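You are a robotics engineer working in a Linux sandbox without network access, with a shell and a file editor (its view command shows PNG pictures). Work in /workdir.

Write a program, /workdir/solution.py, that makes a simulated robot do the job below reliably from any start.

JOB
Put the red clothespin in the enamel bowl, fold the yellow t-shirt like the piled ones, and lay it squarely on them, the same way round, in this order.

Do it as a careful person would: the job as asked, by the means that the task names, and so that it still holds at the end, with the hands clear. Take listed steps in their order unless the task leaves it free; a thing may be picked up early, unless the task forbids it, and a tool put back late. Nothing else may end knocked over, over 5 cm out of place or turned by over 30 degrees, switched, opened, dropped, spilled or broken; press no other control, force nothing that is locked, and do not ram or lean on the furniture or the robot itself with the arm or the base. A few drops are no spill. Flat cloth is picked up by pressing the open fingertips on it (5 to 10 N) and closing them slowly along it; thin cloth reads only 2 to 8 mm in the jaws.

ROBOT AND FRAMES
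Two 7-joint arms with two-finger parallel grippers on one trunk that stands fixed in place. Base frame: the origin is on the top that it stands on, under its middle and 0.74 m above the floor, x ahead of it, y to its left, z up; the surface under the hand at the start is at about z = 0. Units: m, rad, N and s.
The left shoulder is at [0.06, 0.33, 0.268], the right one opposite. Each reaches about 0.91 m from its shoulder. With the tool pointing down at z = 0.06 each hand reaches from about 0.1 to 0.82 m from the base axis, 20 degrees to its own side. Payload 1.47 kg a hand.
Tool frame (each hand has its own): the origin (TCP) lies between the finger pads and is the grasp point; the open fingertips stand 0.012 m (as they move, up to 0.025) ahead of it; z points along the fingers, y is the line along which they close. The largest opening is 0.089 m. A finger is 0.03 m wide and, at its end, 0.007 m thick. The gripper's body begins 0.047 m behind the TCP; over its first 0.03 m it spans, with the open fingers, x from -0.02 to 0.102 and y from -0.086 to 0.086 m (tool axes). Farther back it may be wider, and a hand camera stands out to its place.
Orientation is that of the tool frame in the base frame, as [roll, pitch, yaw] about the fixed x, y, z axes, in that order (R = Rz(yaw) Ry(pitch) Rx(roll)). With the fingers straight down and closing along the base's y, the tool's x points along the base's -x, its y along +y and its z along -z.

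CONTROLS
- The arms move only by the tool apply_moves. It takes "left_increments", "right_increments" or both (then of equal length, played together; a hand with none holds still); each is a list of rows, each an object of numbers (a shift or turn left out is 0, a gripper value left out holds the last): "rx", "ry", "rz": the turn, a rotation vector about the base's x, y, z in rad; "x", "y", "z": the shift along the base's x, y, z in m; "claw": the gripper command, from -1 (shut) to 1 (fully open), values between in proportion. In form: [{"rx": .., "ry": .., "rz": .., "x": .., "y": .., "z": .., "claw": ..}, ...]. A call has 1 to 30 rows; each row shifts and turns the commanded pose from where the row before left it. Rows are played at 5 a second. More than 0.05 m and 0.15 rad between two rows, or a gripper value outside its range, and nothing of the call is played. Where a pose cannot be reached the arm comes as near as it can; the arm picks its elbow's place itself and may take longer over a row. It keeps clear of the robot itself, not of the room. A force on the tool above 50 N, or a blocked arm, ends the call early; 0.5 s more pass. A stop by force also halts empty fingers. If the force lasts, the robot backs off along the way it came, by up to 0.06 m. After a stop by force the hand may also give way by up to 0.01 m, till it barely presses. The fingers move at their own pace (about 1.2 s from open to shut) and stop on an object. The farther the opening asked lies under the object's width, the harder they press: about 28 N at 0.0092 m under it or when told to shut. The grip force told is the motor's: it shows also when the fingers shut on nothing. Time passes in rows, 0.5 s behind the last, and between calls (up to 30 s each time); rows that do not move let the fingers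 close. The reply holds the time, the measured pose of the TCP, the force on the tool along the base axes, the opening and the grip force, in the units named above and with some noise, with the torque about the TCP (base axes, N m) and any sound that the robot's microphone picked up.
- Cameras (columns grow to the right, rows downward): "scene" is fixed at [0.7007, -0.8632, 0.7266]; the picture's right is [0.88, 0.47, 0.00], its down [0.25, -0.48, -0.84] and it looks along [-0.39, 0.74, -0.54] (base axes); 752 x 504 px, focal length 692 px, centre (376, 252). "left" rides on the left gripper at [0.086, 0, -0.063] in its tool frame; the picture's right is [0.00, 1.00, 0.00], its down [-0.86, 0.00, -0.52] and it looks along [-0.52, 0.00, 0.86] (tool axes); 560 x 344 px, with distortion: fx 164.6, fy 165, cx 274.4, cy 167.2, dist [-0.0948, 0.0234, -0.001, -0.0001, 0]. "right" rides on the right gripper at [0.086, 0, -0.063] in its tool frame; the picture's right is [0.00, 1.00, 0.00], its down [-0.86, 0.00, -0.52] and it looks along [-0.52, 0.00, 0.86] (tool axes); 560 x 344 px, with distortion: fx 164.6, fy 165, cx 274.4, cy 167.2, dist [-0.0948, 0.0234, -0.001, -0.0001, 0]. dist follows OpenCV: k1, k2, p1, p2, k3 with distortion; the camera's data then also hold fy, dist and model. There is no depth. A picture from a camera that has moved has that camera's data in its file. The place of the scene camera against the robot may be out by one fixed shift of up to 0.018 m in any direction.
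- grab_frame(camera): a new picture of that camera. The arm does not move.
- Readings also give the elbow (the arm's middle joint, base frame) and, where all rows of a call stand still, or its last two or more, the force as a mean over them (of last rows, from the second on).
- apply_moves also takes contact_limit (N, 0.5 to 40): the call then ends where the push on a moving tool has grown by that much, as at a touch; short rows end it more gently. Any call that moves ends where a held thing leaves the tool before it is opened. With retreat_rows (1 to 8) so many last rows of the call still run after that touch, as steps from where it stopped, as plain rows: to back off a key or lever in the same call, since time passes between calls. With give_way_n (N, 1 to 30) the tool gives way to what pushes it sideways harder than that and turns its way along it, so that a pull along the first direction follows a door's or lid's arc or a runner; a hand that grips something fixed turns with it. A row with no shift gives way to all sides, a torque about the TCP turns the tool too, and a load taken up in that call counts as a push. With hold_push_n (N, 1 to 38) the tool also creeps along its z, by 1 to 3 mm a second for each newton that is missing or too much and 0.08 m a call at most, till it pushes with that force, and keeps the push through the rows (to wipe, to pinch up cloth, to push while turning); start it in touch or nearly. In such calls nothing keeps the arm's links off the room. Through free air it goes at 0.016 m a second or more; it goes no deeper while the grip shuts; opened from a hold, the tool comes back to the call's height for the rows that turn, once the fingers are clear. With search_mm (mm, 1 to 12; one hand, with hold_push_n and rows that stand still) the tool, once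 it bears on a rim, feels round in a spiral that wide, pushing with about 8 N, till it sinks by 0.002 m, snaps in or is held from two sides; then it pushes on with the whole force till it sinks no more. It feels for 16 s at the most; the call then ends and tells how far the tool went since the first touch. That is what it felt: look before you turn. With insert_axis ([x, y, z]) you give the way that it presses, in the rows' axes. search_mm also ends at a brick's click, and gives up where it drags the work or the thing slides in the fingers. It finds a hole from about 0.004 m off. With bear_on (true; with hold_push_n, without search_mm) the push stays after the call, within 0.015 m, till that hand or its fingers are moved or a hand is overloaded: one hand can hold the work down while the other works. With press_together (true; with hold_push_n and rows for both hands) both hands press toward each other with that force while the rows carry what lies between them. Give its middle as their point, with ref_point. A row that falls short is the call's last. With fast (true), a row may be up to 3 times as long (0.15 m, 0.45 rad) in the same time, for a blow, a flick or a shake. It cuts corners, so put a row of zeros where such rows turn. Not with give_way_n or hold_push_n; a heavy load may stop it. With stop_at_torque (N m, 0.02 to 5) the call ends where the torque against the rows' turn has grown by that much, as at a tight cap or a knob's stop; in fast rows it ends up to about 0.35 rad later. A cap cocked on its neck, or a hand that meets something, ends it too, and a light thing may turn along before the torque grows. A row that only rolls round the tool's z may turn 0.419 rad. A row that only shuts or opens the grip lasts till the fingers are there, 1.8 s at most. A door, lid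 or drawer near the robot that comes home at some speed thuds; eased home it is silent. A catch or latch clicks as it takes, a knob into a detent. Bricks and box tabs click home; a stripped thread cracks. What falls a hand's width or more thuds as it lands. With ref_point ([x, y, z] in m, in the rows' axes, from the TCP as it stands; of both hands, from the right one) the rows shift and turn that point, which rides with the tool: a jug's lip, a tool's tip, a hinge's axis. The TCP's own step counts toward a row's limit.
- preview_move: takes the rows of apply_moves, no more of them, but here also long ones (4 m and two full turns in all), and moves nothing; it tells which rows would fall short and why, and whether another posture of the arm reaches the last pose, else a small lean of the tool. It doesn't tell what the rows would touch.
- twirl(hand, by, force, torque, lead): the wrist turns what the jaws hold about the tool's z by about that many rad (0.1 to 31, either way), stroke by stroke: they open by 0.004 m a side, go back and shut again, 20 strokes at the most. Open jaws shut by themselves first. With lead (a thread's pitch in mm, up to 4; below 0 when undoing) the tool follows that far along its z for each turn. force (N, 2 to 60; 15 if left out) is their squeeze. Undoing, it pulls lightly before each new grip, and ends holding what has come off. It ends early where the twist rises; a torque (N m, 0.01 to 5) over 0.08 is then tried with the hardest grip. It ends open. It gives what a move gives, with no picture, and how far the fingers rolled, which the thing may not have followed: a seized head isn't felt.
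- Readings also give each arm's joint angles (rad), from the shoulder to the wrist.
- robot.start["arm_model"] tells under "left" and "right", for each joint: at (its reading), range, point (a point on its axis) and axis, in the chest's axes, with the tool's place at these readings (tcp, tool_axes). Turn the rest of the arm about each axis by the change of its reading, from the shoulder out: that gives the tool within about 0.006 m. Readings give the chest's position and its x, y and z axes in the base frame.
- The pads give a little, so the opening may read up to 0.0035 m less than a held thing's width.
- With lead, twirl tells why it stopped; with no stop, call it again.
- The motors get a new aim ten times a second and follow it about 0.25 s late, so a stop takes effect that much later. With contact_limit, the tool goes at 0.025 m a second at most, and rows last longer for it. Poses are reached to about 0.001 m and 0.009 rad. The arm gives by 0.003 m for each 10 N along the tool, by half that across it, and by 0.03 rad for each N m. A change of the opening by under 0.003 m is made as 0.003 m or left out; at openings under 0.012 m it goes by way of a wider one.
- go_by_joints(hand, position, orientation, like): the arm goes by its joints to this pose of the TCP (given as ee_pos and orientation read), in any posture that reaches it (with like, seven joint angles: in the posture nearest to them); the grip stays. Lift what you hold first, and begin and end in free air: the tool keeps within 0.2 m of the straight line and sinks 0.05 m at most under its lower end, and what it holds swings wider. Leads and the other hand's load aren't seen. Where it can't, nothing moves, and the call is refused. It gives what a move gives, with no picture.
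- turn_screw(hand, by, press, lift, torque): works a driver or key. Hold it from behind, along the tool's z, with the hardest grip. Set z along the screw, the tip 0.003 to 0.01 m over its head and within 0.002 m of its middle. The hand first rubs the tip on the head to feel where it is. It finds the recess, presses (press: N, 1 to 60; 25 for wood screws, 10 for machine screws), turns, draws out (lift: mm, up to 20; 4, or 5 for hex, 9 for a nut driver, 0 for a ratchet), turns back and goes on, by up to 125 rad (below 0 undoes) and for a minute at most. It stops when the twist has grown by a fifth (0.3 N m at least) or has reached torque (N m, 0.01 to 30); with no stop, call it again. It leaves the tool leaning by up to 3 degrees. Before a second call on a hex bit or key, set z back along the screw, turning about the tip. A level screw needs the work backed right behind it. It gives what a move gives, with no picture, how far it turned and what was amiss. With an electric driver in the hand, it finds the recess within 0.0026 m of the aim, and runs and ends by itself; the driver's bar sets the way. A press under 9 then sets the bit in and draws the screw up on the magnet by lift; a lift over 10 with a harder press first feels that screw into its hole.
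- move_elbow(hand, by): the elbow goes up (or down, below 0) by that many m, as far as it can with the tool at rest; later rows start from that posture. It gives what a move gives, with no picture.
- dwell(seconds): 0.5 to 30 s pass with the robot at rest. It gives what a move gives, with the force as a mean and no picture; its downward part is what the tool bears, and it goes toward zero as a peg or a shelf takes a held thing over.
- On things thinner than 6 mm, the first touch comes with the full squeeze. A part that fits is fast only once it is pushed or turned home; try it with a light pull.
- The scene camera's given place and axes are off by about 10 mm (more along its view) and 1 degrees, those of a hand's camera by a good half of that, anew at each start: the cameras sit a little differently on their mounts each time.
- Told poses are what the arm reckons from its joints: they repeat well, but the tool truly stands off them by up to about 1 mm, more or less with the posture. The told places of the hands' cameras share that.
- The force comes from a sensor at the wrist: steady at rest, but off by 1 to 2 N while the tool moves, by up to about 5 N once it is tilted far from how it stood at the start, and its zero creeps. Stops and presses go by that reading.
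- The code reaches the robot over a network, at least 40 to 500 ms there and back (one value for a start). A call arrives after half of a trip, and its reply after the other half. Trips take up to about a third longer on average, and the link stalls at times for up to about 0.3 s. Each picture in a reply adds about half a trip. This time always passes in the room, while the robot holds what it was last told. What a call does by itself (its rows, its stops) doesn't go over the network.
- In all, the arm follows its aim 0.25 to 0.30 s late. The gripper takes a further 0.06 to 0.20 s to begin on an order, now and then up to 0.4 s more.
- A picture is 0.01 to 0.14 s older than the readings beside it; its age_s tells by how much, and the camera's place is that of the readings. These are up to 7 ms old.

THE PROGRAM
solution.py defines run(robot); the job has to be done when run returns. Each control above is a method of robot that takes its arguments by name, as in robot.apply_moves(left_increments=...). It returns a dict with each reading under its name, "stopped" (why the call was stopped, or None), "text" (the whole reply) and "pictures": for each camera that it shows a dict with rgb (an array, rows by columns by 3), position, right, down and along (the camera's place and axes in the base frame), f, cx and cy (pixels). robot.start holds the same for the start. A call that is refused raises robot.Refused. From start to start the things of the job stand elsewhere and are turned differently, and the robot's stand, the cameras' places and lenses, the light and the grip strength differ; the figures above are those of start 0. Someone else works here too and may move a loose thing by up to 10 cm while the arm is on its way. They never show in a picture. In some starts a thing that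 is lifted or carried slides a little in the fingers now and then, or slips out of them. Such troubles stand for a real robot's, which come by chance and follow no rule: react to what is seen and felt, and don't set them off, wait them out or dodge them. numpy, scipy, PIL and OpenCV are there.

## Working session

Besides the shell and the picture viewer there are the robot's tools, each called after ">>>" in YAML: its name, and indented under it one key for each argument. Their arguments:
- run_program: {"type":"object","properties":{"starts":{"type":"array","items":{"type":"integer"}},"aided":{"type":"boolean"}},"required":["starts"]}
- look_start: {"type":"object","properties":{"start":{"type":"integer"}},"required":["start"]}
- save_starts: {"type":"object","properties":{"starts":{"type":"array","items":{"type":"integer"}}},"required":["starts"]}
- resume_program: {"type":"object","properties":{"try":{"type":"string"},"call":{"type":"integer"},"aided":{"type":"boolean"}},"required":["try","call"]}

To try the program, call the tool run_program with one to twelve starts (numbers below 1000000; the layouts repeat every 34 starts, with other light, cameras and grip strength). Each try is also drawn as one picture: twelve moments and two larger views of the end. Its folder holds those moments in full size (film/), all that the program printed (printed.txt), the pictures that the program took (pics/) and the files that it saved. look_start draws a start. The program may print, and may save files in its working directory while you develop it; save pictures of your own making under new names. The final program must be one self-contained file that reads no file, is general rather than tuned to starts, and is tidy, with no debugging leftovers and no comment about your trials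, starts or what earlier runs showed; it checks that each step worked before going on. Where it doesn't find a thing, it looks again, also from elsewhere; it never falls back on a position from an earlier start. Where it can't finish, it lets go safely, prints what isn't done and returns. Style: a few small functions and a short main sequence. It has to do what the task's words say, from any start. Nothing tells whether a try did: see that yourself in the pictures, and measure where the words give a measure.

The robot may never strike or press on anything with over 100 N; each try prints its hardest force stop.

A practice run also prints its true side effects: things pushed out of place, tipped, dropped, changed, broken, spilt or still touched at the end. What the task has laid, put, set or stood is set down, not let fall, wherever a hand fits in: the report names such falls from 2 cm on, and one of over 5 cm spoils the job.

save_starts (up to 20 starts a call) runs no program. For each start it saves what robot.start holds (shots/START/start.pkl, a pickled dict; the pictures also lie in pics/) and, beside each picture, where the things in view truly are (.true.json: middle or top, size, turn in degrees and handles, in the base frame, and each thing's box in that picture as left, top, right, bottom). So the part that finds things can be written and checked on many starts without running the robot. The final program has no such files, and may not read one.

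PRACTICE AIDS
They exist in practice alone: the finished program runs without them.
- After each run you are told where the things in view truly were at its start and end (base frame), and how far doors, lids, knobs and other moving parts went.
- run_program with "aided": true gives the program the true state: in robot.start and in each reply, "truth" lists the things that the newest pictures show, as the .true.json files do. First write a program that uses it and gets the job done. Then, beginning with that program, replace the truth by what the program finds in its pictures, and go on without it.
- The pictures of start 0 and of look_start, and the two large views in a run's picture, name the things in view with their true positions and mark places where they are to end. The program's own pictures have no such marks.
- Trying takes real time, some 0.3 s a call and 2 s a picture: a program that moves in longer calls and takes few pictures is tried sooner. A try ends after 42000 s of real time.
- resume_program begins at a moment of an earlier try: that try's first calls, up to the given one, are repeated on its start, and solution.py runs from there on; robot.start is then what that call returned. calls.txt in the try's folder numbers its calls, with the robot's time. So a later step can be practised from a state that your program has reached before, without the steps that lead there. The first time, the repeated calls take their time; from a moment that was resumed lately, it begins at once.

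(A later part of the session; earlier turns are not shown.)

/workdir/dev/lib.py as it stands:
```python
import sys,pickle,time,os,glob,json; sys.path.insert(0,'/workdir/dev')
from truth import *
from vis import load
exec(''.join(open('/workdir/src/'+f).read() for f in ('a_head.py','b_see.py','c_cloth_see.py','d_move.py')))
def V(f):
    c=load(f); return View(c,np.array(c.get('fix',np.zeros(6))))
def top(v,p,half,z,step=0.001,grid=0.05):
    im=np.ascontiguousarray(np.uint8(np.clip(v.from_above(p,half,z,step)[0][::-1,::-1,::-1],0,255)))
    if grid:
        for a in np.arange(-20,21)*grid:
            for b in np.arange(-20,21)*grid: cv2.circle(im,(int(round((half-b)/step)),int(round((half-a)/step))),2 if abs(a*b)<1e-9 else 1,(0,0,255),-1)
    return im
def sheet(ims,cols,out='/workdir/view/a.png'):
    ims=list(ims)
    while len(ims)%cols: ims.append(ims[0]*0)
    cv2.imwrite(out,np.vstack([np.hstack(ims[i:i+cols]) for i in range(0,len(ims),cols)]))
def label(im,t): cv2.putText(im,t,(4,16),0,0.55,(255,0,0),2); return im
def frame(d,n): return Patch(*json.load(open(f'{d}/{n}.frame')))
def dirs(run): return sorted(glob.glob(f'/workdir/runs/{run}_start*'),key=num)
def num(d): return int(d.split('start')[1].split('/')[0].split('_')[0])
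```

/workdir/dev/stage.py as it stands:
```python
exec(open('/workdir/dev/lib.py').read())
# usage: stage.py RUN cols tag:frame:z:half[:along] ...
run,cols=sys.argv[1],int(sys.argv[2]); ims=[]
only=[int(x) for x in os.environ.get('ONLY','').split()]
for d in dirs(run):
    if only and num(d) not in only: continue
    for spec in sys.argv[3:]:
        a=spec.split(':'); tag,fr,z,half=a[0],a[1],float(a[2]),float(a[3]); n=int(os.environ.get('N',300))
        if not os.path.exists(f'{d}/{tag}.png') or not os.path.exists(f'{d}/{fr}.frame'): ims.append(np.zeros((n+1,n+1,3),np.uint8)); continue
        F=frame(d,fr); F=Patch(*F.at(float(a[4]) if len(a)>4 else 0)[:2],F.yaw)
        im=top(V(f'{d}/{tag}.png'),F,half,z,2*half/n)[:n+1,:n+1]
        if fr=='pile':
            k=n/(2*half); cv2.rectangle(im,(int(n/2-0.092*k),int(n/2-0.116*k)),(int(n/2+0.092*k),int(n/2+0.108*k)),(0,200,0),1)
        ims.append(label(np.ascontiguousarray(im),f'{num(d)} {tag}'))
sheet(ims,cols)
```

```bash
cd /workdir && cat src/a_head.py src/d_move.py src/e_pin.py src/z_exp.py src/y_dev.py
```

```text
"""Put the red clothespin in the bowl, fold the yellow t-shirt and lay it on the pile.

The shirt lies face down.  Its sides are folded in and its hem is brought up to the collar; the
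packet is then lifted by its fold, turned round and laid over on the pile, so that it ends face up.
"""
from collections import namedtuple

import cv2
import numpy as np
from scipy.optimize import least_squares
from scipy.spatial.transform import Rotation

PI = np.pi
UP = np.array([0.0, 0.0, 1.0])

# The gripper (m).
FULL_OPENING = 0.089
TIP_AHEAD = 0.025                       # fingertips ahead of the TCP, when nearly shut
WRIST_BEHIND = 0.272                    # wrist behind the fingertips
CAMERA_IN_TOOL = np.array([0.086, 0.0, -0.063])
CAMERA_PITCH = 0.544                    # the tool's pitch at which its camera looks straight down
GRIPPER_CORNERS = np.array([(x, side * y, z) for side in (-1, 0, 1) for x, y, z in
                            [(0.0, 0.075, -0.08), (-0.04, 0.06, -0.12), (0.04, 0.06, -0.12), (0.11, 0.02, -0.09)]])
POST_PLATE = (-0.1, 0.05)               # the trunk's post carries a plate from here to there along x

# The things (m).  The shirt's outline is given along (hem to neck) and across (to the left).
BOWL_RADIUS, BOWL_HEIGHT = 0.071, 0.05
PILE_TOP, PILE_EDGE = 0.042, 0.03       # heights of its top and of its rounded edge
SHIRT_LENGTH = 0.447
HALF_SHIRT = [(-0.001, 0.166), (0.264, 0.166), (0.248, 0.205), (0.34, 0.261), (0.395, 0.168),
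              (0.437, 0.064), (0.447, 0.055), (0.433, 0.021)]
SPREAD, ONE_SIDE_IN, STRIP, PACKET = range(4)           # the stages of folding, and their outlines
OUTLINES = [np.float32(np.clip(HALF_SHIRT + [(u, -v) for u, v in HALF_SHIRT[::-1]], (fold, -right), (1, left)))
            for fold, left, right in [(-1, 1, 1), (-1, 0.093, 1), (-1, 0.093, 0.093), (0.222, 0.093, 0.093)]]


class Trouble(Exception):
    """A step could not be done."""


def turn(axis, angle):
    return Rotation.from_rotvec(np.multiply(axis, angle)).as_matrix()


def heading(angle):
    return np.array([np.cos(angle), np.sin(angle), 0.0])


def bearing(vector):
    return np.arctan2(vector[1], vector[0])


def wrapped(angle, period=2 * PI):
    return (angle + period / 2) % period - period / 2


def down(yaw, pitch=0.0):
    """The tool pointing down, its camera looking toward yaw; pitch raises the camera's side."""
    return turn(UP, yaw) @ turn([0, 1, 0], pitch) @ np.diag([-1.0, 1.0, -1.0])


class Patch(namedtuple("Patch", "x y yaw length width", defaults=(0.0, 0.0))):
    """A place on the table with a direction, and the size of what lies there."""

    def at(self, along=0.0, across=0.0, z=0.0):
        return np.array([self.x, self.y, 0.0]) + turn(UP, self.yaw) @ [along, across, z]

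    def local(self, points):
        return (np.asarray(points)[..., :2] - self[:2]) @ turn(UP, self.yaw)[:2, :2]


# ---------------------------------------------------------------------------------- moving

class Chain:
    """The kinematics of one arm."""

    def __init__(self, start, side):
        model = start["arm_model"][side]
        origin, axes = np.array(start["chest position"]), np.array(start["chest axes"]).T
        self.readings, self.limits = np.array(model["at"]), np.array(model["range"])
        self.points, self.axes = model["point"] @ axes.T + origin, model["axis"] @ axes.T
        self.tcp, self.tool = axes @ model["tcp"] + origin, axes @ np.array(model["tool_axes"]).T
        self.shoulder = self.points[1]

    def forward(self, angles):
        rotation, shift, points, axes = np.eye(3), np.zeros(3), [], []
        for point, axis, own in zip(self.points, self.axes, turn(self.axes, (angles - self.readings)[:, None])):
            points.append(rotation @ point + shift)
            axes.append(rotation @ axis)
            shift, rotation = shift + rotation @ (point - own @ point), rotation @ own
        return rotation @ self.tcp + shift, rotation @ self.tool, np.array(points), np.array(axes)

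    def solve(self, tcp, tool, angles):
        for _ in range(60):
            now, now_tool, points, axes = self.forward(angles)
            error = np.r_[tcp - now, 0.3 * Rotation.from_matrix(tool @ now_tool.T).as_rotvec()]
            jacobian = np.vstack([np.cross(axes, now - points).T, 0.3 * axes.T])
            inverse = jacobian.T @ np.linalg.inv(jacobian @ jacobian.T + 1e-4 * np.eye(6))
            step = inverse @ error - (np.eye(7) - inverse @ jacobian)[:, 2] * 0.3 * angles[2]
            angles = np.clip(angles + step / max(1, np.abs(step).max() / 0.3), *self.limits.T)
        return 100 * np.linalg.norm(error) + abs(angles[4]) + 0.1 * abs(angles[6]), angles.tolist()

    def posture(self, tcp, tool):
        """Joint angles for this pose, with the elbow up and the arm facing it."""
        swing = bearing(tcp - 0.1 * tool[:, 2] - self.shoulder) * self.axes[0, 2]
        return min(self.solve(tcp, tool, np.array([swing, 0, 0, 1.8, 0, 1.2, roll])) for roll in (-2, 0, 2))[1]


class Hand:
    """One arm with its gripper and camera.  A pose is the fingertips' place and the tool's axes."""

    def __init__(self, robot, side):
        self.robot, self.side, self.reply = robot, side, robot.start
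        self.chain = Chain(robot.start, side)
        self.mount_error = np.zeros(6)

    @property
    def gap(self):
        return self.reply[self.side + "_finger_gap"]

    @property
    def pose(self):
        tool = Rotation.from_euler("xyz", self.reply[self.side + "_orientation"]).as_matrix()
        return self.reply[self.side + "_ee_pos"] + TIP_AHEAD * tool[:, 2], tool

    def polar(self, point):
        """How far a point lies from the arm's upright axis, and in which direction."""
        offset = np.subtract(point[:2], self.chain.shoulder[:2])
        return np.linalg.norm(offset), bearing(offset)

    def out_of_reach(self, tip, tool):
        """By how much the wrist would be too near to the shoulder or too far from it."""
        wrist = tip - WRIST_BEHIND * tool[:, 2] - self.chain.shoulder
        along = wrist @ tool[:, 2]
        stretch = np.hypot(along, np.linalg.norm(wrist - along * tool[:, 2]) - 0.076)
        return max(0.0, 0.2 - np.hypot(*wrist[:2]), 0.136 - stretch, stretch - 0.638)

    def cramped(self, tip, tool):
        """By how much the gripper would be too near to the post or to the arm's own foot."""
        corners = tip + GRIPPER_CORNERS @ tool.T
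        to_post = np.hypot(corners[:, 0] - np.clip(corners[:, 0], *POST_PLATE), corners[:, 1])
        to_foot = np.linalg.norm((corners - self.chain.shoulder)[:, :2], axis=1)
        return max(0.0, 0.05 - to_post.min(), 0.08 - to_foot.min())

    def eased(self, tip, tool):
        """The pose, with the tool leant in or out just enough to be in reach."""
        radius, direction = self.polar(tip)
        for lean in np.arange(0, 1.2, 0.01) * (1 if radius < 0.4 else -1):
            leant = turn(heading(direction + PI / 2), lean) @ tool
            if not self.out_of_reach(tip, leant):
                break
        return tip, leant

    def play(self, rows, **options):
        """Play rows of increments; tell whether they all ran."""
        for first in range(0, len(rows), 30):
            self.reply = self.robot.apply_moves(**{self.side + "_increments": rows[first:first + 30]}, **options)
            dev_log(self, 'play %d %s' % (len(rows), options)) #DEV
            if self.reply["stopped"]:
                return False
        return True

    def follow(self, poses, opening=None, step=0.049, **options):
        """Go through these poses on straight lines."""
        (tip, tool), rows = self.pose, []
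        for next_tip, next_tool in poses:
            shift = next_tip - tip - TIP_AHEAD * (next_tool - tool)[:, 2]
            spin = Rotation.from_matrix(next_tool @ tool.T).as_rotvec()
            count = int(max(np.linalg.norm(shift) / step, np.linalg.norm(spin) / 0.148)) + 1
            rows += [row(shift / count, spin / count, opening)] * count
            tip, tool = next_tip, next_tool
        return self.play(rows, **options)

    def swing(self, tip, tool):
        tcp = tip - TIP_AHEAD * tool[:, 2]
        self.reply = self.robot.go_by_joints(
            hand=self.side, position=tcp.tolist(), like=self.chain.posture(tcp, tool),
            orientation=Rotation.from_matrix(tool).as_euler("xyz").tolist())
        dev_log(self, 'fly') #DEV

    def fly(self, tip, tool):
        """Go to a pose through free air; where there is no direct way, by way of an upright pose higher up."""
        try:
            self.swing(tip, tool)
        except self.robot.Refused:
            dev_note('REFUSED', tip, tool[:, 2], tool[:, 0]) #DEV
            radius, direction = self.polar((tip + self.pose[0]) / 2)
            middle = self.chain.shoulder + np.clip(radius, 0.3, 0.4) * heading(direction)
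            self.swing(middle, down(direction + PI))
            self.swing(tip, tool)

    def grip(self, opening):
        self.play([row(opening=opening)])

    def back_off(self, height, opening=None):
        """Draw back along the fingers till they are this high."""
        tip, tool = self.pose
        self.follow([above(tip, tool, max(0.0, height - tip[2]))], opening, step=0.03)

    def look(self, camera=None):
        picture = self.robot.grab_frame(camera=camera or self.side)["pictures"][camera or self.side]
        dev_pic(self, camera or self.side, picture) #DEV
        return View(picture, np.zeros(6) if camera else self.mount_error)

    def look_down(self, point, height, yaw=None):
        """A picture from straight above a point."""
        radius, direction = self.polar(point)
        if yaw is None:
            yaw = direction - np.interp(radius, [0.3, 0.5], [PI / 2, PI])
        tool = down(yaw, CAMERA_PITCH)
        self.fly(*self.eased(np.r_[point[:2], height] - tool @ (CAMERA_IN_TOOL - TIP_AHEAD * UP), tool))
        if self.gap < FULL_OPENING - 0.005:
            self.grip(FULL_OPENING)
        return self.look()

    def park(self):
        """Draw the hand back, high up, where it is out of the other one's way."""
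        direction = -0.6
        yaw = direction + (PI / 2 if self.side == "left" else -PI / 2)
        self.fly(np.r_[(self.chain.shoulder + 0.23 * heading(direction))[:2], 0.42], down(yaw))


def row(shift=(0, 0, 0), spin=(0, 0, 0), opening=None):
    values = dict(zip(("x", "y", "z", "rx", "ry", "rz"), map(float, (*shift, *spin))))
    if opening is not None:
        values["claw"] = float(np.clip(2 * opening / FULL_OPENING - 1, -1, 1))
    return values


def above(tip, tool, height):
    """The pose drawn back along the fingers, so that it is higher by this much."""
    return tip + tool[:, 2] * height / tool[2, 2], tool


def apart(one, other):
    return np.hypot(one[0] - other[0], one[1] - other[1])


# ---------------------------------------------------------------------------------- the clothespin

PIN_HOVER = 0.14
PIN_OPENING = 0.06


def search(hand, finder, name):
    """Find a thing from where the hand is, with the fixed camera, or from other places."""
    found = finder(hand.look()) or finder(hand.look("scene"))
    for x, y, yaw in [(0.3, 0.1, PI), (0.3, 0.1, PI / 2), (0.3, 0.1, 0.0), (0.3, 0.1, -PI / 2)]:
        if found:
            break
        hand.fly(np.array([x, y, 0.3]), down(yaw))
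        found = finder(hand.look())
    if not found:
        raise Trouble(f"the {name} was not found")
    return found


def roomy_tool(hand, tip, wish, leeway):
    """Tool axes that fit in at this place, with a yaw near wish or opposite, and upright or keeping a load level."""
    direction = hand.polar(tip)[1]
    slant = np.clip(hand.pose[1][2, :2], -0.25, 0.25) if holds_pin(hand) else np.zeros(2)
    leans = [np.eye(3)] + [turn(heading(way * PI / 4), by) for by in (0.1, 0.2, 0.3, 0.4, 0.5) for way in range(8)]

    def cost(choice):
        off, lean = choice
        tool, roll = lean @ down(wish + off), wrapped(wish + off - direction)
        unfit = hand.out_of_reach(tip, tool) + hand.cramped(tip, tool) + (abs(roll) < 0.3)
        toward_wall = max(0.0, -tool[:, 2] @ heading(bearing(tip))) if holds_pin(hand) else 0.0
        return (abs(wrapped(off, PI)) / leeway + abs(wrapped(roll - PI / 2)) / 3 + 100 * unfit + 15 * toward_wall
                + np.hypot(*(tool[2, :2] - slant) * [3, 4.5]))

    offs = [half + step * leeway for half in (0, PI) for step in np.arange(-3, 3.1, 0.5)]
    off, lean = min(((off, lean) for off in offs for lean in leans), key=cost)
    return lean @ down(wish + off)


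def hover_over(hand, finder, name, across, leeway):
    """Bring the hand over a thing and follow it till it lies still.  Gives the thing and the tool's axes."""
    thing = search(hand, finder, name)
    for _ in range(6):
        tool = roomy_tool(hand, thing.at(), thing.yaw + across, leeway)
        hand.fly(*above(thing.at(), tool, PIN_HOVER))
        seen = finder(hand.look())
        if seen and apart(seen, thing) < 0.012 and abs(wrapped(seen.yaw - thing.yaw, PI)) < leeway:
            return seen, tool
        thing = seen or search(hand, finder, name)
    raise Trouble(f"the {name} could not be followed")


def holds_pin(hand):
    return 0.005 < hand.gap < 0.028


def pick_pin(hand):
    """Try once to take the red pin by its middle; tell whether it is held."""
    pin, tool = hover_over(hand, find_pin, "red clothespin", 0.0, 0.12)
    lowest = 0.002 + 0.012 * abs(tool[2, 1]) + 0.015 * abs(tool[2, 0])
    hand.follow([above(pin.at(), tool, height) for height in (0.1, 0.06)], PIN_OPENING)
    seen = find_pin(hand.look())
    if seen and apart(seen, pin) < 0.02:
        hand.follow([above(seen.at(z=lowest), tool, height) for height in (0.03, 0.0)], contact_limit=6)
        if hand.pose[0][2] < lowest + 0.006:
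            hand.grip(0.0)
    if not holds_pin(hand):
        hand.grip(PIN_OPENING)
    hand.back_off(PIN_HOVER)
    return holds_pin(hand)


def set_pin_in_bowl(hand):
    """Lay the held pin across those in the bowl.  Where the bowl is not as it was seen, look again."""
    for _ in range(4):
        bowl, tool = hover_over(hand, find_bowl, "enamel bowl", PI / 2, 0.6)
        if not holds_pin(hand):
            return
        goal = bowl.at(z=0.02)
        hand.follow([above(goal, tool, height) for height in (0.09, 0.06)])
        seen = find_bowl(hand.look())
        if seen and apart(seen, bowl) < 0.015 and hand.follow([above(goal, tool, 0.028)], contact_limit=5):
            hand.follow([above(goal, tool, -0.015)], step=0.0015, contact_limit=3)
            hand.grip(hand.gap + 0.012)
            hand.back_off(PIN_HOVER)
            return
        hand.back_off(PIN_HOVER)
    raise Trouble("the bowl could not be reached")


def put_pin_in_bowl(hand):
    for _ in range(5):
        if pick_pin(hand):
            set_pin_in_bowl(hand)
        hand.grip(FULL_OPENING)
        view = hand.look()
        pin, bowl = find_pin(view), find_bowl(view)
        dev_note('check', pin, bowl) #DEV
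        if pin and bowl and apart(pin, bowl) < BOWL_RADIUS - 0.025:
            return
    raise Trouble("the red clothespin is not in the bowl")



def dev_run(robot):
    left, right = Hand(robot, "left"), Hand(robot, "right")
    right.park()
    try:
        put_pin_in_bowl(left)
    except (Trouble, robot.Refused) as e:
        print('PIN', repr(e)[:300]); left.back_off(0.15)
    left.park()
    shirt = survey(right)
    k = int(np.argmin(np.linalg.norm(np.array(CENTRES) - shirt.at(0.231)[:2], axis=1)))
    P.update(VAR.get(k, {})); dev_note('layout', k, VAR.get(k)); dev_save('shirt', shirt)
    shirt = fold_shirt(right, shirt)
    pile = see_pile(right, shirt); dev_save('pile', pile)
    lift, length = lift_packet(right, shirt)
    lay_on_pile(right, lift, length, pile)
    def see(tag):
        dev_tag(tag); end = see_packet(right, pile, 0.054); dev_save(tag, end)
        u, v = end.local(see_packet.points).T; sh = np.ptp(v[np.abs(u - end.length / 2 + 0.03) < 0.003])
        print(tag, *np.round(1000 * np.r_[pile.local(end[:2]), end.length, end.width, sh]).astype(int), round(np.degrees(wrapped(end.yaw - pile.yaw))), end=' | ')
        return end
    end = see('end')
    smooth_fold(right, pile)
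    end = see('smooth')
    smooth_chest(right, end._replace(yaw=pile.yaw))
    end = see('spread')
    print(round(time.time() - DEV['t0']))
    radius, az = right.polar(pile)
    yaw = az - np.interp(radius, [0.3, 0.5], [PI / 2, 0.6 * PI])
    right.fly(*right.eased(pile.at(z=0.12) - 0.1 * heading(yaw), down(yaw, -0.1))); dev_snap(right, 'low')
import json, time
DEV = dict(log=open('log.txt', 'w'), t0=time.time(), n=0, tag=None)
def dev_note(*a):
    print(*[('P(%s)' % ' '.join('%.3f' % x for x in v)) if isinstance(v, Patch) else (np.round(v, 3) if isinstance(v, (np.ndarray, float)) else v) for v in a], file=DEV['log'], flush=True)
def dev_log(h, what):
    l, s = h.reply, h.side
    dev_note(f"[{l['clock']:.1f} {time.time()-DEV['t0']:.0f}] {s[0].upper()} {what} tip={np.round(h.pose[0],3)} z={np.round(h.pose[1][:,2],2)} f={l[s+'_ft_force']} gap={h.gap} g={l[s+'_grasp_force']} q={np.round(l[s+'_joint angles'],1)}", 'STOP:' + str(l['stopped'])[:120] if l['stopped'] else '')
def dev_pic(h, cam, c):
    tag = DEV['tag'] or 'p%02d' % DEV['n']; DEV['n'] += 1; DEV['tag'] = None
    cv2.imwrite(f'{tag}.png', c['rgb'][:, :, ::-1]); d = {k: (v.tolist() if hasattr(v, 'tolist') else v) for k, v in c.items() if k != 'rgb'}
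    d['fix'] = (h.mount_error if cam == h.side else np.zeros(6)).tolist(); json.dump(d, open(f'{tag}.json', 'w')); dev_note('pic', tag, cam)
def dev_copy(a, b):
    import shutil
    for e in ('.png', '.json'): shutil.copy(a + e, b + e)
def dev_tag(t): DEV['tag'] = t
def dev_snap(h, tag, cam=None): dev_tag(tag); h.look(cam)
def dev_save(name, p): json.dump([float(x) for x in p], open(name + '.frame', 'w')); dev_note(name, p)


def run(robot):
    import traceback
    try: dev_run(robot)
    except Exception as e:
        dev_note(traceback.format_exc()); print('EXC', repr(e)[:200])
        if type(robot).__name__ == 'Mock': raise
```

>>> run_program:
  starts: [1,4,9,22,24,31,2,11,14,15,26,20]
  aided: true

```text
start 1: the program ran to its end; ended at 197 s after 108 calls; force stops 0; side effects: none; picture: runs/017_start1/film.png
truly, at the start (base frame, m): red clothespin middle [0.185, 0.067, 0.008], turned 64.0 degrees; enamel bowl middle [0.482, 0.233, 0.025], turned -23.0 degrees; yellow t-shirt middle [0.414, -0.188, 0.002], its own corners (two of the hem, then the upper outer ends) [[0.183, -0.355, 0.002], [0.182, -0.022, 0.002], [0.529, 0.065, 0.003], [0.529, -0.44, 0.003]], the middle of its top edge [0.617, -0.188, 0.002], 100% lying open; green clothespin middle [0.477, 0.222, 0.012], turned 153.0 degrees; blue clothespin middle [0.487, 0.244, 0.012], turned -15.0 degrees
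truly, at the end (base frame, m): red clothespin middle [0.488, 0.229, 0.028], turned 61.0 degrees; enamel bowl middle [0.482, 0.233, 0.025], turned -23.0 degrees; yellow t-shirt middle [0.25, -0.644, 0.056], its own corners (two of the hem, then the upper outer ends) [[0.285, -0.573, 0.049], [0.305, -0.655, 0.053], [0.266, -0.577, 0.058], [0.307, -0.656, 0.056]], the middle of its top edge [0.354, -0.579, 0.059], 27% lying open; folded blue t-shirt middle [0.264, -0.63, 0.031], turned -58.0 degrees; folded green t-shirt middle [0.276, -0.634, 0.01], turned -60.0 degrees; wicker hamper middle [0.633, -0.7, 0.06], turned -90.0 degrees
end 11 -6 218 174 154 -1 | smooth 1 -4 215 175 150 0 | spread 0 -2 217 179 168 0 | 3671

start 4: the program ran to its end; ended at 194 s after 105 calls; force stops 0; side effects: none; picture: runs/017_start4/film.png
truly, at the start (base frame, m): red clothespin middle [0.335, 0.115, 0.008], turned -173.0 degrees; enamel bowl middle [0.593, 0.186, 0.025], turned -38.0 degrees; yellow t-shirt middle [0.403, -0.184, 0.002], its own corners (two of the hem, then the upper outer ends) [[0.18, -0.362, 0.002], [0.163, -0.029, 0.002], [0.505, 0.074, 0.003], [0.53, -0.43, 0.003]], the middle of its top edge [0.606, -0.173, 0.002], 100% lying open; green clothespin middle [0.586, 0.176, 0.012], turned 138.0 degrees; blue clothespin middle [0.6, 0.195, 0.012], turned -30.0 degrees
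truly, at the end (base frame, m): red clothespin middle [0.592, 0.188, 0.028], turned -134.0 degrees; enamel bowl middle [0.593, 0.186, 0.025], turned -38.0 degrees; yellow t-shirt middle [0.258, -0.609, 0.054], its own corners (two of the hem, then the upper outer ends) [[0.374, -0.583, 0.048], [0.309, -0.691, 0.049], [0.313, -0.576, 0.06], [0.27, -0.653, 0.047]], the middle of its top edge [0.37, -0.643, 0.047], 29% lying open; folded blue t-shirt middle [0.274, -0.611, 0.031], turned -109.0 degrees; folded green t-shirt middle [0.28, -0.62, 0.01], turned -112.0 degrees; wicker hamper middle [0.633, -0.7, 0.06], turned -90.0 degrees
end 19 -4 180 185 172 -1 | smooth -1 -4 210 188 176 0 | spread -2 -3 213 194 192 0 | 3556

start 9: the program ran to its end; ended at 192 s after 98 calls; force stops 0; side effects: none; picture: runs/017_start9/film.png
truly, at the start (base frame, m): red clothespin middle [0.289, 0.16, 0.008], turned -47.0 degrees; enamel bowl middle [0.5, 0.397, 0.025], turned -100.0 degrees; yellow t-shirt middle [0.438, -0.101, 0.002], its own corners (two of the hem, then the upper outer ends) [[0.205, -0.265, 0.002], [0.209, 0.068, 0.002], [0.556, 0.15, 0.003], [0.55, -0.355, 0.003]], the middle of its top edge [0.641, -0.104, 0.002], 100% lying open; green clothespin middle [0.488, 0.399, 0.012], turned 76.0 degrees; blue clothespin middle [0.512, 0.395, 0.012], turned -92.0 degrees
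truly, at the end (base frame, m): red clothespin middle [0.504, 0.402, 0.028], turned -10.0 degrees; enamel bowl middle [0.5, 0.397, 0.025], turned -100.0 degrees; yellow t-shirt middle [0.277, -0.478, 0.056], its own corners (two of the hem, then the upper outer ends) [[0.362, -0.44, 0.056], [0.328, -0.532, 0.047], [0.321, -0.445, 0.052], [0.299, -0.516, 0.048]], the middle of its top edge [0.396, -0.495, 0.043], 28% lying open; folded blue t-shirt middle [0.291, -0.481, 0.031], turned -104.0 degrees; folded green t-shirt middle [0.299, -0.493, 0.01], turned -106.0 degrees; wicker hamper middle [0.633, -0.6, 0.06], turned -90.0 degrees
end 16 -2 196 179 168 0 | smooth 2 1 218 183 169 4 | spread 3 -1 216 186 177 4 | 3429

start 22: the program ran to its end; ended at 185 s after 103 calls; force stops 0; side effects: none; picture: runs/017_start22/film.png
truly, at the start (base frame, m): red clothespin middle [0.583, 0.169, 0.008], turned -166.0 degrees; enamel bowl middle [0.343, 0.036, 0.025], turned -112.0 degrees; yellow t-shirt middle [0.384, -0.3, 0.002], its own corners (two of the hem, then the upper outer ends) [[0.153, -0.467, 0.002], [0.153, -0.134, 0.002], [0.499, -0.048, 0.003], [0.499, -0.552, 0.003]], the middle of its top edge [0.587, -0.3, 0.002], 100% lying open; blue clothespin middle [0.354, 0.032, 0.012], turned -104.0 degrees; green clothespin middle [0.332, 0.041, 0.012], turned 64.0 degrees
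truly, at the end (base frame, m): red clothespin middle [0.344, 0.041, 0.028], turned -29.0 degrees; enamel bowl middle [0.343, 0.036, 0.025], turned -112.0 degrees; yellow t-shirt middle [0.358, -0.721, 0.054], its own corners (two of the hem, then the upper outer ends) [[0.492, -0.705, 0.057], [0.434, -0.802, 0.052], [0.384, -0.683, 0.055], [0.36, -0.73, 0.047]], the middle of its top edge [0.447, -0.753, 0.051], 28% lying open; folded blue t-shirt middle [0.365, -0.719, 0.031], turned -106.0 degrees; folded green t-shirt middle [0.372, -0.729, 0.01], turned -109.0 degrees; wicker hamper middle [0.633, -0.8, 0.06], turned -90.0 degrees
end 11 -2 201 191 194 -1 | smooth 7 -3 207 194 194 -2 | spread 6 -5 208 197 202 -2 | 3474

start 24: the program ran to its end; ended at 123 s after 76 calls; force stops 0; side effects: none; picture: runs/017_start24/film.png
truly, at the start (base frame, m): red clothespin middle [0.174, 0.26, 0.008], turned 31.0 degrees; enamel bowl middle [0.497, 0.259, 0.025], turned -62.0 degrees; yellow t-shirt middle [0.295, -0.113, 0.002], its own corners (two of the hem, then the upper outer ends) [[0.037, -0.235, 0.002], [0.097, 0.092, 0.002], [0.454, 0.114, 0.003], [0.362, -0.382, 0.003]], the middle of its top edge [0.494, -0.15, 0.002], 100% lying open; green clothespin middle [0.486, 0.253, 0.012], turned 114.0 degrees; blue clothespin middle [0.507, 0.264, 0.012], turned -54.0 degrees
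truly, at the end (base frame, m): red clothespin middle [0.491, 0.258, 0.028], turned -154.0 degrees; enamel bowl middle [0.497, 0.259, 0.025], turned -62.0 degrees; yellow t-shirt middle [0.39, -0.094, 0.013], its own corners (two of the hem, then the upper outer ends) [[0.358, -0.093, 0.014], [0.499, -0.105, 0.012], [0.398, -0.131, 0.014], [0.431, -0.107, 0.021]], the middle of its top edge [0.487, -0.154, 0.002], 29% lying open
EXC Refused('it found no way there; nothing moved')

start 31: the program ran to its end; ended at 188 s after 104 calls; force stops 0; side effects: none; picture: runs/017_start31/film.png
truly, at the start (base frame, m): red clothespin middle [0.317, 0.237, 0.008], turned 171.0 degrees; enamel bowl middle [0.168, 0.5, 0.025], turned 102.0 degrees; yellow t-shirt middle [0.368, -0.015, 0.002], its own corners (two of the hem, then the upper outer ends) [[0.135, -0.18, 0.002], [0.138, 0.153, 0.002], [0.485, 0.236, 0.003], [0.481, -0.268, 0.003]], the middle of its top edge [0.571, -0.016, 0.002], 100% lying open; green clothespin middle [0.18, 0.502, 0.012], turned -82.0 degrees; blue clothespin middle [0.157, 0.497, 0.012], turned 110.0 degrees
truly, at the end (base frame, m): red clothespin middle [0.166, 0.504, 0.028], turned -172.0 degrees; enamel bowl middle [0.168, 0.5, 0.025], turned 102.0 degrees; yellow t-shirt middle [0.34, -0.425, 0.054], its own corners (two of the hem, then the upper outer ends) [[0.39, -0.327, 0.05], [0.434, -0.438, 0.05], [0.343, -0.369, 0.054], [0.383, -0.44, 0.047]], the middle of its top edge [0.431, -0.349, 0.043], 29% lying open; folded blue t-shirt middle [0.346, -0.419, 0.031], turned -57.0 degrees; folded green t-shirt middle [0.358, -0.423, 0.01], turned -59.0 degrees; wicker hamper middle [0.633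, -0.5, 0.06], turned -90.0 degrees
end 10 -3 204 187 173 4 | smooth 6 -5 208 185 176 0 | spread 7 -1 210 189 178 4 | 3532

start 2: the program ran to its end; ended at 170 s after 101 calls; force stops 0; side effects: none; picture: runs/017_start2/film.png
truly, at the start (base frame, m): red clothespin middle [0.092, 0.059, 0.008], turned -16.0 degrees; enamel bowl middle [0.356, 0.246, 0.025], turned 114.0 degrees; yellow t-shirt middle [0.491, -0.13, 0.002], its own corners (two of the hem, then the upper outer ends) [[0.462, -0.414, 0.002], [0.213, -0.193, 0.002], [0.377, 0.123, 0.003], [0.756, -0.211, 0.003]], the middle of its top edge [0.625, 0.022, 0.002], 100% lying open; green clothespin middle [0.367, 0.251, 0.012], turned -70.0 degrees; blue clothespin middle [0.345, 0.241, 0.012], turned 122.0 degrees
truly, at the end (base frame, m): red clothespin middle [0.352, 0.244, 0.028], turned -155.0 degrees; enamel bowl middle [0.356, 0.246, 0.025], turned 114.0 degrees; yellow t-shirt middle [0.749, -0.486, 0.056], its own corners (two of the hem, then the upper outer ends) [[0.769, -0.398, 0.05], [0.839, -0.474, 0.057], [0.742, -0.43, 0.063], [0.775, -0.468, 0.047]], the middle of its top edge [0.822, -0.397, 0.043], 29% lying open; folded blue t-shirt middle [0.758, -0.48, 0.031], turned -45.0 degrees; folded green t-shirt middle [0.772, -0.478, 0.01], turned -48.0 degrees; wicker hamper middle [1.013, -0.33, 0.06], turned -45.0 degrees; blue clothespin middle [0.345, 0.241, 0.012], turned 122.0 degrees
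end 10 -3 200 181 166 0 | smooth 0 -3 213 181 162 0 | spread 2 2 215 189 183 4 | 3296

start 11: the program ran to its end; ended at 177 s after 101 calls; force stops 0; side effects: none; picture: runs/017_start11/film.png
truly, at the start (base frame, m): red clothespin middle [0.124, 0.069, 0.008], turned -15.0 degrees; enamel bowl middle [0.184, 0.198, 0.025], turned -147.0 degrees; yellow t-shirt middle [0.406, -0.114, 0.002], its own corners (two of the hem, then the upper outer ends) [[0.359, -0.396, 0.002], [0.124, -0.16, 0.002], [0.31, 0.145, 0.003], [0.665, -0.213, 0.003]], the middle of its top edge [0.55, 0.028, 0.002], 100% lying open; blue clothespin middle [0.191, 0.188, 0.012], turned -139.0 degrees; green clothespin middle [0.178, 0.208, 0.012], turned 29.0 degrees; folded blue t-shirt middle [0.636, -0.456, 0.031], turned -13.0 degrees; folded green t-shirt middle [0.648, -0.45, 0.01], turned -16.0 degrees
truly, at the end (base frame, m): red clothespin middle [0.183, 0.195, 0.028], turned -81.0 degrees; enamel bowl middle [0.184, 0.198, 0.025], turned -147.0 degrees; yellow t-shirt middle [0.631, -0.47, 0.055], its own corners (two of the hem, then the upper outer ends) [[0.6, -0.385, 0.055], [0.689, -0.422, 0.051], [0.593, -0.419, 0.057], [0.679, -0.448, 0.048]], the middle of its top edge [0.647, -0.345, 0.043], 29% lying open; folded blue t-shirt middle [0.636, -0.456, 0.031], turned -13.0 degrees; folded green t-shirt middle [0.648, -0.45, 0.01], turned -16.0 degrees; wicker hamper middle [0.943, -0.26, 0.06], turned -45.0 degrees; blue clothespin middle [0.191, 0.188, 0.012], turned -139.0 degrees; green clothespin middle [0.178, 0.208, 0.012], turned 29.0 degrees
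end 8 0 211 184 170 -1 | smooth 2 0 220 184 168 2 | spread 2 3 222 186 174 3 | 3311

start 14: the program ran to its end; ended at 178 s after 99 calls; force stops 0; side effects: none; picture: runs/017_start14/film.png
truly, at the start (base frame, m): red clothespin middle [0.19, 0.053, 0.008], turned 43.0 degrees; enamel bowl middle [0.292, 0.211, 0.025], turned -25.0 degrees; yellow t-shirt middle [0.461, -0.174, 0.002], its own corners (two of the hem, then the upper outer ends) [[0.428, -0.457, 0.002], [0.182, -0.232, 0.002], [0.352, 0.081, 0.003], [0.725, -0.259, 0.003]], the middle of its top edge [0.598, -0.024, 0.002], 100% lying open; blue clothespin middle [0.297, 0.222, 0.012], turned -17.0 degrees; green clothespin middle [0.287, 0.2, 0.012], turned 151.0 degrees
truly, at the end (base frame, m): red clothespin middle [0.29, 0.206, 0.028], turned 90.0 degrees; enamel bowl middle [0.292, 0.211, 0.025], turned -25.0 degrees; yellow t-shirt middle [0.704, -0.484, 0.056], its own corners (two of the hem, then the upper outer ends) [[0.733, -0.414, 0.052], [0.773, -0.466, 0.05], [0.709, -0.427, 0.062], [0.76, -0.493, 0.056]], the middle of its top edge [0.794, -0.407, 0.053], 27% lying open; folded blue t-shirt middle [0.717, -0.477, 0.031], turned -54.0 degrees; folded green t-shirt middle [0.734, -0.482, 0.01], turned -56.0 degrees; wicker hamper middle [1.013, -0.33, 0.06], turned -45.0 degrees; green clothespin middle [0.287, 0.2, 0.012], turned 151.0 degrees; blue clothespin middle [0.297, 0.222, 0.012], turned -17.0 degrees
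end 11 2 204 179 154 4 | smooth -2 1 212 181 146 3 | spread 0 4 215 185 164 3 | 3424

start 15: the program ran to its end; ended at 189 s after 98 calls; force stops 0; side effects: none; picture: runs/017_start15/film.png
truly, at the start (base frame, m): red clothespin middle [0.197, 0.077, 0.008], turned -71.0 degrees; enamel bowl middle [0.322, 0.204, 0.025], turned -117.0 degrees; yellow t-shirt middle [0.484, -0.153, 0.002], its own corners (two of the hem, then the upper outer ends) [[0.438, -0.434, 0.002], [0.202, -0.199, 0.002], [0.387, 0.107, 0.003], [0.743, -0.25, 0.003]], the middle of its top edge [0.627, -0.009, 0.002], 100% lying open; blue clothespin middle [0.333, 0.199, 0.012], turned -109.0 degrees; green clothespin middle [0.312, 0.21, 0.012], turned 59.0 degrees
truly, at the end (base frame, m): red clothespin middle [0.324, 0.209, 0.028], turned -33.0 degrees; enamel bowl middle [0.322, 0.204, 0.025], turned -117.0 degrees; yellow t-shirt middle [0.698, -0.494, 0.055], its own corners (two of the hem, then the upper outer ends) [[0.8, -0.394, 0.054], [0.79, -0.511, 0.047], [0.697, -0.464, 0.052], [0.733, -0.518, 0.053]], the middle of its top edge [0.791, -0.459, 0.053], 26% lying open; folded blue t-shirt middle [0.719, -0.487, 0.031], turned -74.0 degrees; folded green t-shirt middle [0.726, -0.49, 0.01], turned -76.0 degrees; wicker hamper middle [1.013, -0.33, 0.06], turned -45.0 degrees; green clothespin middle [0.312, 0.21, 0.012], turned 59.0 degrees; blue clothespin middle [0.333, 0.199, 0.012], turned -109.0 degrees
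end 0 0 199 190 184 1 | smooth -5 1 210 190 185 4 | spread -5 -1 209 192 189 4 | 3617

start 26: the program ran to its end; ended at 172 s after 102 calls; force stops 0; side effects: none; picture: runs/017_start26/film.png
truly, at the start (base frame, m): red clothespin middle [0.114, 0.176, 0.008], turned -40.0 degrees; enamel bowl middle [0.315, 0.201, 0.025], turned -157.0 degrees; yellow t-shirt middle [0.419, -0.187, 0.002], its own corners (two of the hem, then the upper outer ends) [[0.443, -0.471, 0.002], [0.157, -0.3, 0.002], [0.261, 0.041, 0.003], [0.694, -0.218, 0.003]], the middle of its top edge [0.523, -0.013, 0.002], 100% lying open; blue clothespin middle [0.32, 0.189, 0.012], turned -149.0 degrees; green clothespin middle [0.31, 0.212, 0.012], turned 19.0 degrees
truly, at the end (base frame, m): red clothespin middle [0.321, 0.204, 0.028], turned 104.0 degrees; enamel bowl middle [0.315, 0.201, 0.025], turned -157.0 degrees; yellow t-shirt middle [0.712, -0.54, 0.055], its own corners (two of the hem, then the upper outer ends) [[0.792, -0.467, 0.052], [0.804, -0.542, 0.052], [0.736, -0.547, 0.057], [0.764, -0.564, 0.056]], the middle of its top edge [0.828, -0.525, 0.048], 28% lying open; folded blue t-shirt middle [0.72, -0.533, 0.031], turned -72.0 degrees; folded green t-shirt middle [0.728, -0.535, 0.01], turned -74.0 degrees; wicker hamper middle [1.013, -0.33, 0.06], turned -45.0 degrees; green clothespin middle [0.31, 0.212, 0.012], turned 19.0 degrees; blue clothespin middle [0.32, 0.19, 0.012], turned -149.0 degrees
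end 11 -6 202 178 171 -4 | smooth 3 -6 211 177 171 -4 | spread 4 -6 211 181 181 -6 | 3513

start 20: the program ran to its end; ended at 178 s after 101 calls; force stops 0; side effects: none; picture: runs/017_start20/film.png
truly, at the start (base frame, m): red clothespin middle [0.2, 0.012, 0.008], turned -146.0 degrees; enamel bowl middle [0.227, 0.272, 0.025], turned 105.0 degrees; yellow t-shirt middle [0.504, -0.158, 0.002], its own corners (two of the hem, then the upper outer ends) [[0.456, -0.44, 0.002], [0.222, -0.202, 0.002], [0.408, 0.102, 0.003], [0.762, -0.258, 0.003]], the middle of its top edge [0.648, -0.016, 0.002], 100% lying open; green clothespin middle [0.239, 0.276, 0.012], turned -79.0 degrees; blue clothespin middle [0.216, 0.269, 0.012], turned 113.0 degrees; folded blue t-shirt middle [0.692, -0.55, 0.031], turned -33.0 degrees; folded green t-shirt middle [0.7, -0.54, 0.01], turned -35.0 degrees
truly, at the end (base frame, m): red clothespin middle [0.226, 0.266, 0.028], turned -170.0 degrees; enamel bowl middle [0.227, 0.272, 0.025], turned 105.0 degrees; yellow t-shirt middle [0.684, -0.563, 0.056], its own corners (two of the hem, then the upper outer ends) [[0.72, -0.474, 0.052], [0.768, -0.504, 0.048], [0.659, -0.512, 0.064], [0.708, -0.547, 0.047]], the middle of its top edge [0.735, -0.463, 0.047], 27% lying open; folded blue t-shirt middle [0.692, -0.551, 0.031], turned -33.0 degrees; folded green t-shirt middle [0.7, -0.54, 0.01], turned -35.0 degrees; wicker hamper middle [1.013, -0.33, 0.06], turned -45.0 degrees; blue clothespin middle [0.216, 0.269, 0.012], turned 113.0 degrees; green clothespin middle [0.239, 0.276, 0.012], turned -79.0 degrees
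end 10 4 202 185 176 4 | smooth -1 6 207 181 169 4 | spread -2 1 208 185 182 0 | 3543
```

```bash
cd /workdir && N=240 python3 dev/stage.py 017 8 pack:strip2:0.012:0.16:0.33 end:pile:0.054:0.16 smooth:pile:0.054:0.16 spread:pile:0.054:0.16; tail -30 runs/017_start24/log.txt | cut -c1-260; for k in 1 4 9 22 24 31 2 11 14 15 26 20; do echo -n "$k: "; grep -E '^(stage|still|MOVED|THIN|swing|REFUSED)' runs/017_start$k/log.txt | sed -E 's/P\([^)]*\)//' | tr '\n' ';' | cut -c1-300; echo; done
```

```text
Traceback (most recent call last):
  File "solution.py", line 809, in run
    try: dev_run(robot)
         ~~~~~~~^^^^^^^
  File "solution.py", line 835, in dev_run
    pile = see_pile(right, shirt); dev_save('pile', pile)
  File "solution.py", line 601, in see_pile
    pile = find_pile(hand.look_down(shirt.at(along, across), 0.4))
                     ~~~~~~~~~~~~~~^^^^^^^^^^^^^^^^^^^^^^^^^^^^^^
  File "solution.py", line 419, in look_down
    self.fly(*self.eased(np.r_[point[:2], height] - tool @ (CAMERA_IN_TOOL - TIP_AHEAD * UP), tool))
    ~~~~~~~~^^^^^^^^^^^^^^^^^^^^^^^^^^^^^^^^^^^^^^^^^^^^^^^^^^^^^^^^^^^^^^^^^^^^^^^^^^^^^^^^^^^^^^^^
  File "solution.py", line 398, in fly
    self.swing(tip, tool)
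    ~~~~~~~~~~^^^^^^^^^^^
  File "solution.py", line 384, in swing
    self.reply = self.robot.go_by_joints(
                 ~~~~~~~~~~~~~~~~~~~~~~~^
Refused: it found no way there; nothing moved

1: stage 0  1.0;still 1.0;stage 1  0.972;still 1.0;stage 2  0.96;swing -0.125 0;stage 2  0.96;still 1.0;stage 3  0.907;still 0.925;

4: stage 0  1.0;still 1.0;stage 1  0.982;still 1.0;stage 2  0.942;swing -0.15 0;stage 2  0.959;still 1.0;stage 3  0.927;still 0.897;

9: stage 0  1.0;still 1.0;stage 1  0.98;still 1.0;stage 2  0.96;still 1.0;stage 3  0.953;still 0.895;

22: stage 0  1.0;still 1.0;stage 1  0.99;still 1.0;stage 2  0.951;swing -0.375 0;stage 2  0.955;still 1.0;stage 3  0.901;still 0.93;

24: stage 0  1.0;still 1.0;stage 1  0.981;still 1.0;stage 2  0.95;swing -0.325 0;stage 2  0.974;still 0.876;stage 3  0.94;REFUSED [ 0.047 -0.302  0.28 ] [ 0.044 -0.63  -0.776] [-0.043 -0.777  0.628];

31: stage 0  1.0;still 1.0;stage 1  0.99;still 1.0;stage 2  0.951;swing 0.125 0;stage 2  0.95;still 1.0;stage 3  0.939;still 0.65;

2: REFUSED [0.325 0.215 0.14 ] [ 0.209  0.209 -0.955] [0.888 0.368 0.275];stage 0  1.0;still 1.0;stage 1  0.99;still 1.0;stage 2  0.96;still 1.0;stage 3  0.909;still 0.921;

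11: REFUSED [0.202 0.174 0.14 ] [-0.14  0.14 -0.98] [-0.157  0.974  0.162];stage 0  1.0;still 1.0;stage 1  0.982;still 1.0;stage 2  0.952;still 1.0;stage 3  0.94;still 0.919;

14: stage 0  1.0;still 1.0;stage 1  0.99;still 1.0;stage 2  0.959;still 1.0;stage 3  0.938;still 0.809;

15: stage 0  1.0;still 1.0;stage 1  0.991;still 1.0;stage 2  0.962;still 1.0;stage 3  0.911;still 0.962;

26: stage 0  1.0;still 1.0;stage 1  0.999;still 1.0;stage 2  0.96;still 0.711;stage 3  0.865;still 0.717;

20: stage 0  1.0;still 1.0;stage 1  0.991;still 1.0;stage 2  0.952;still 1.0;stage 3  0.913;still 0.863;
```

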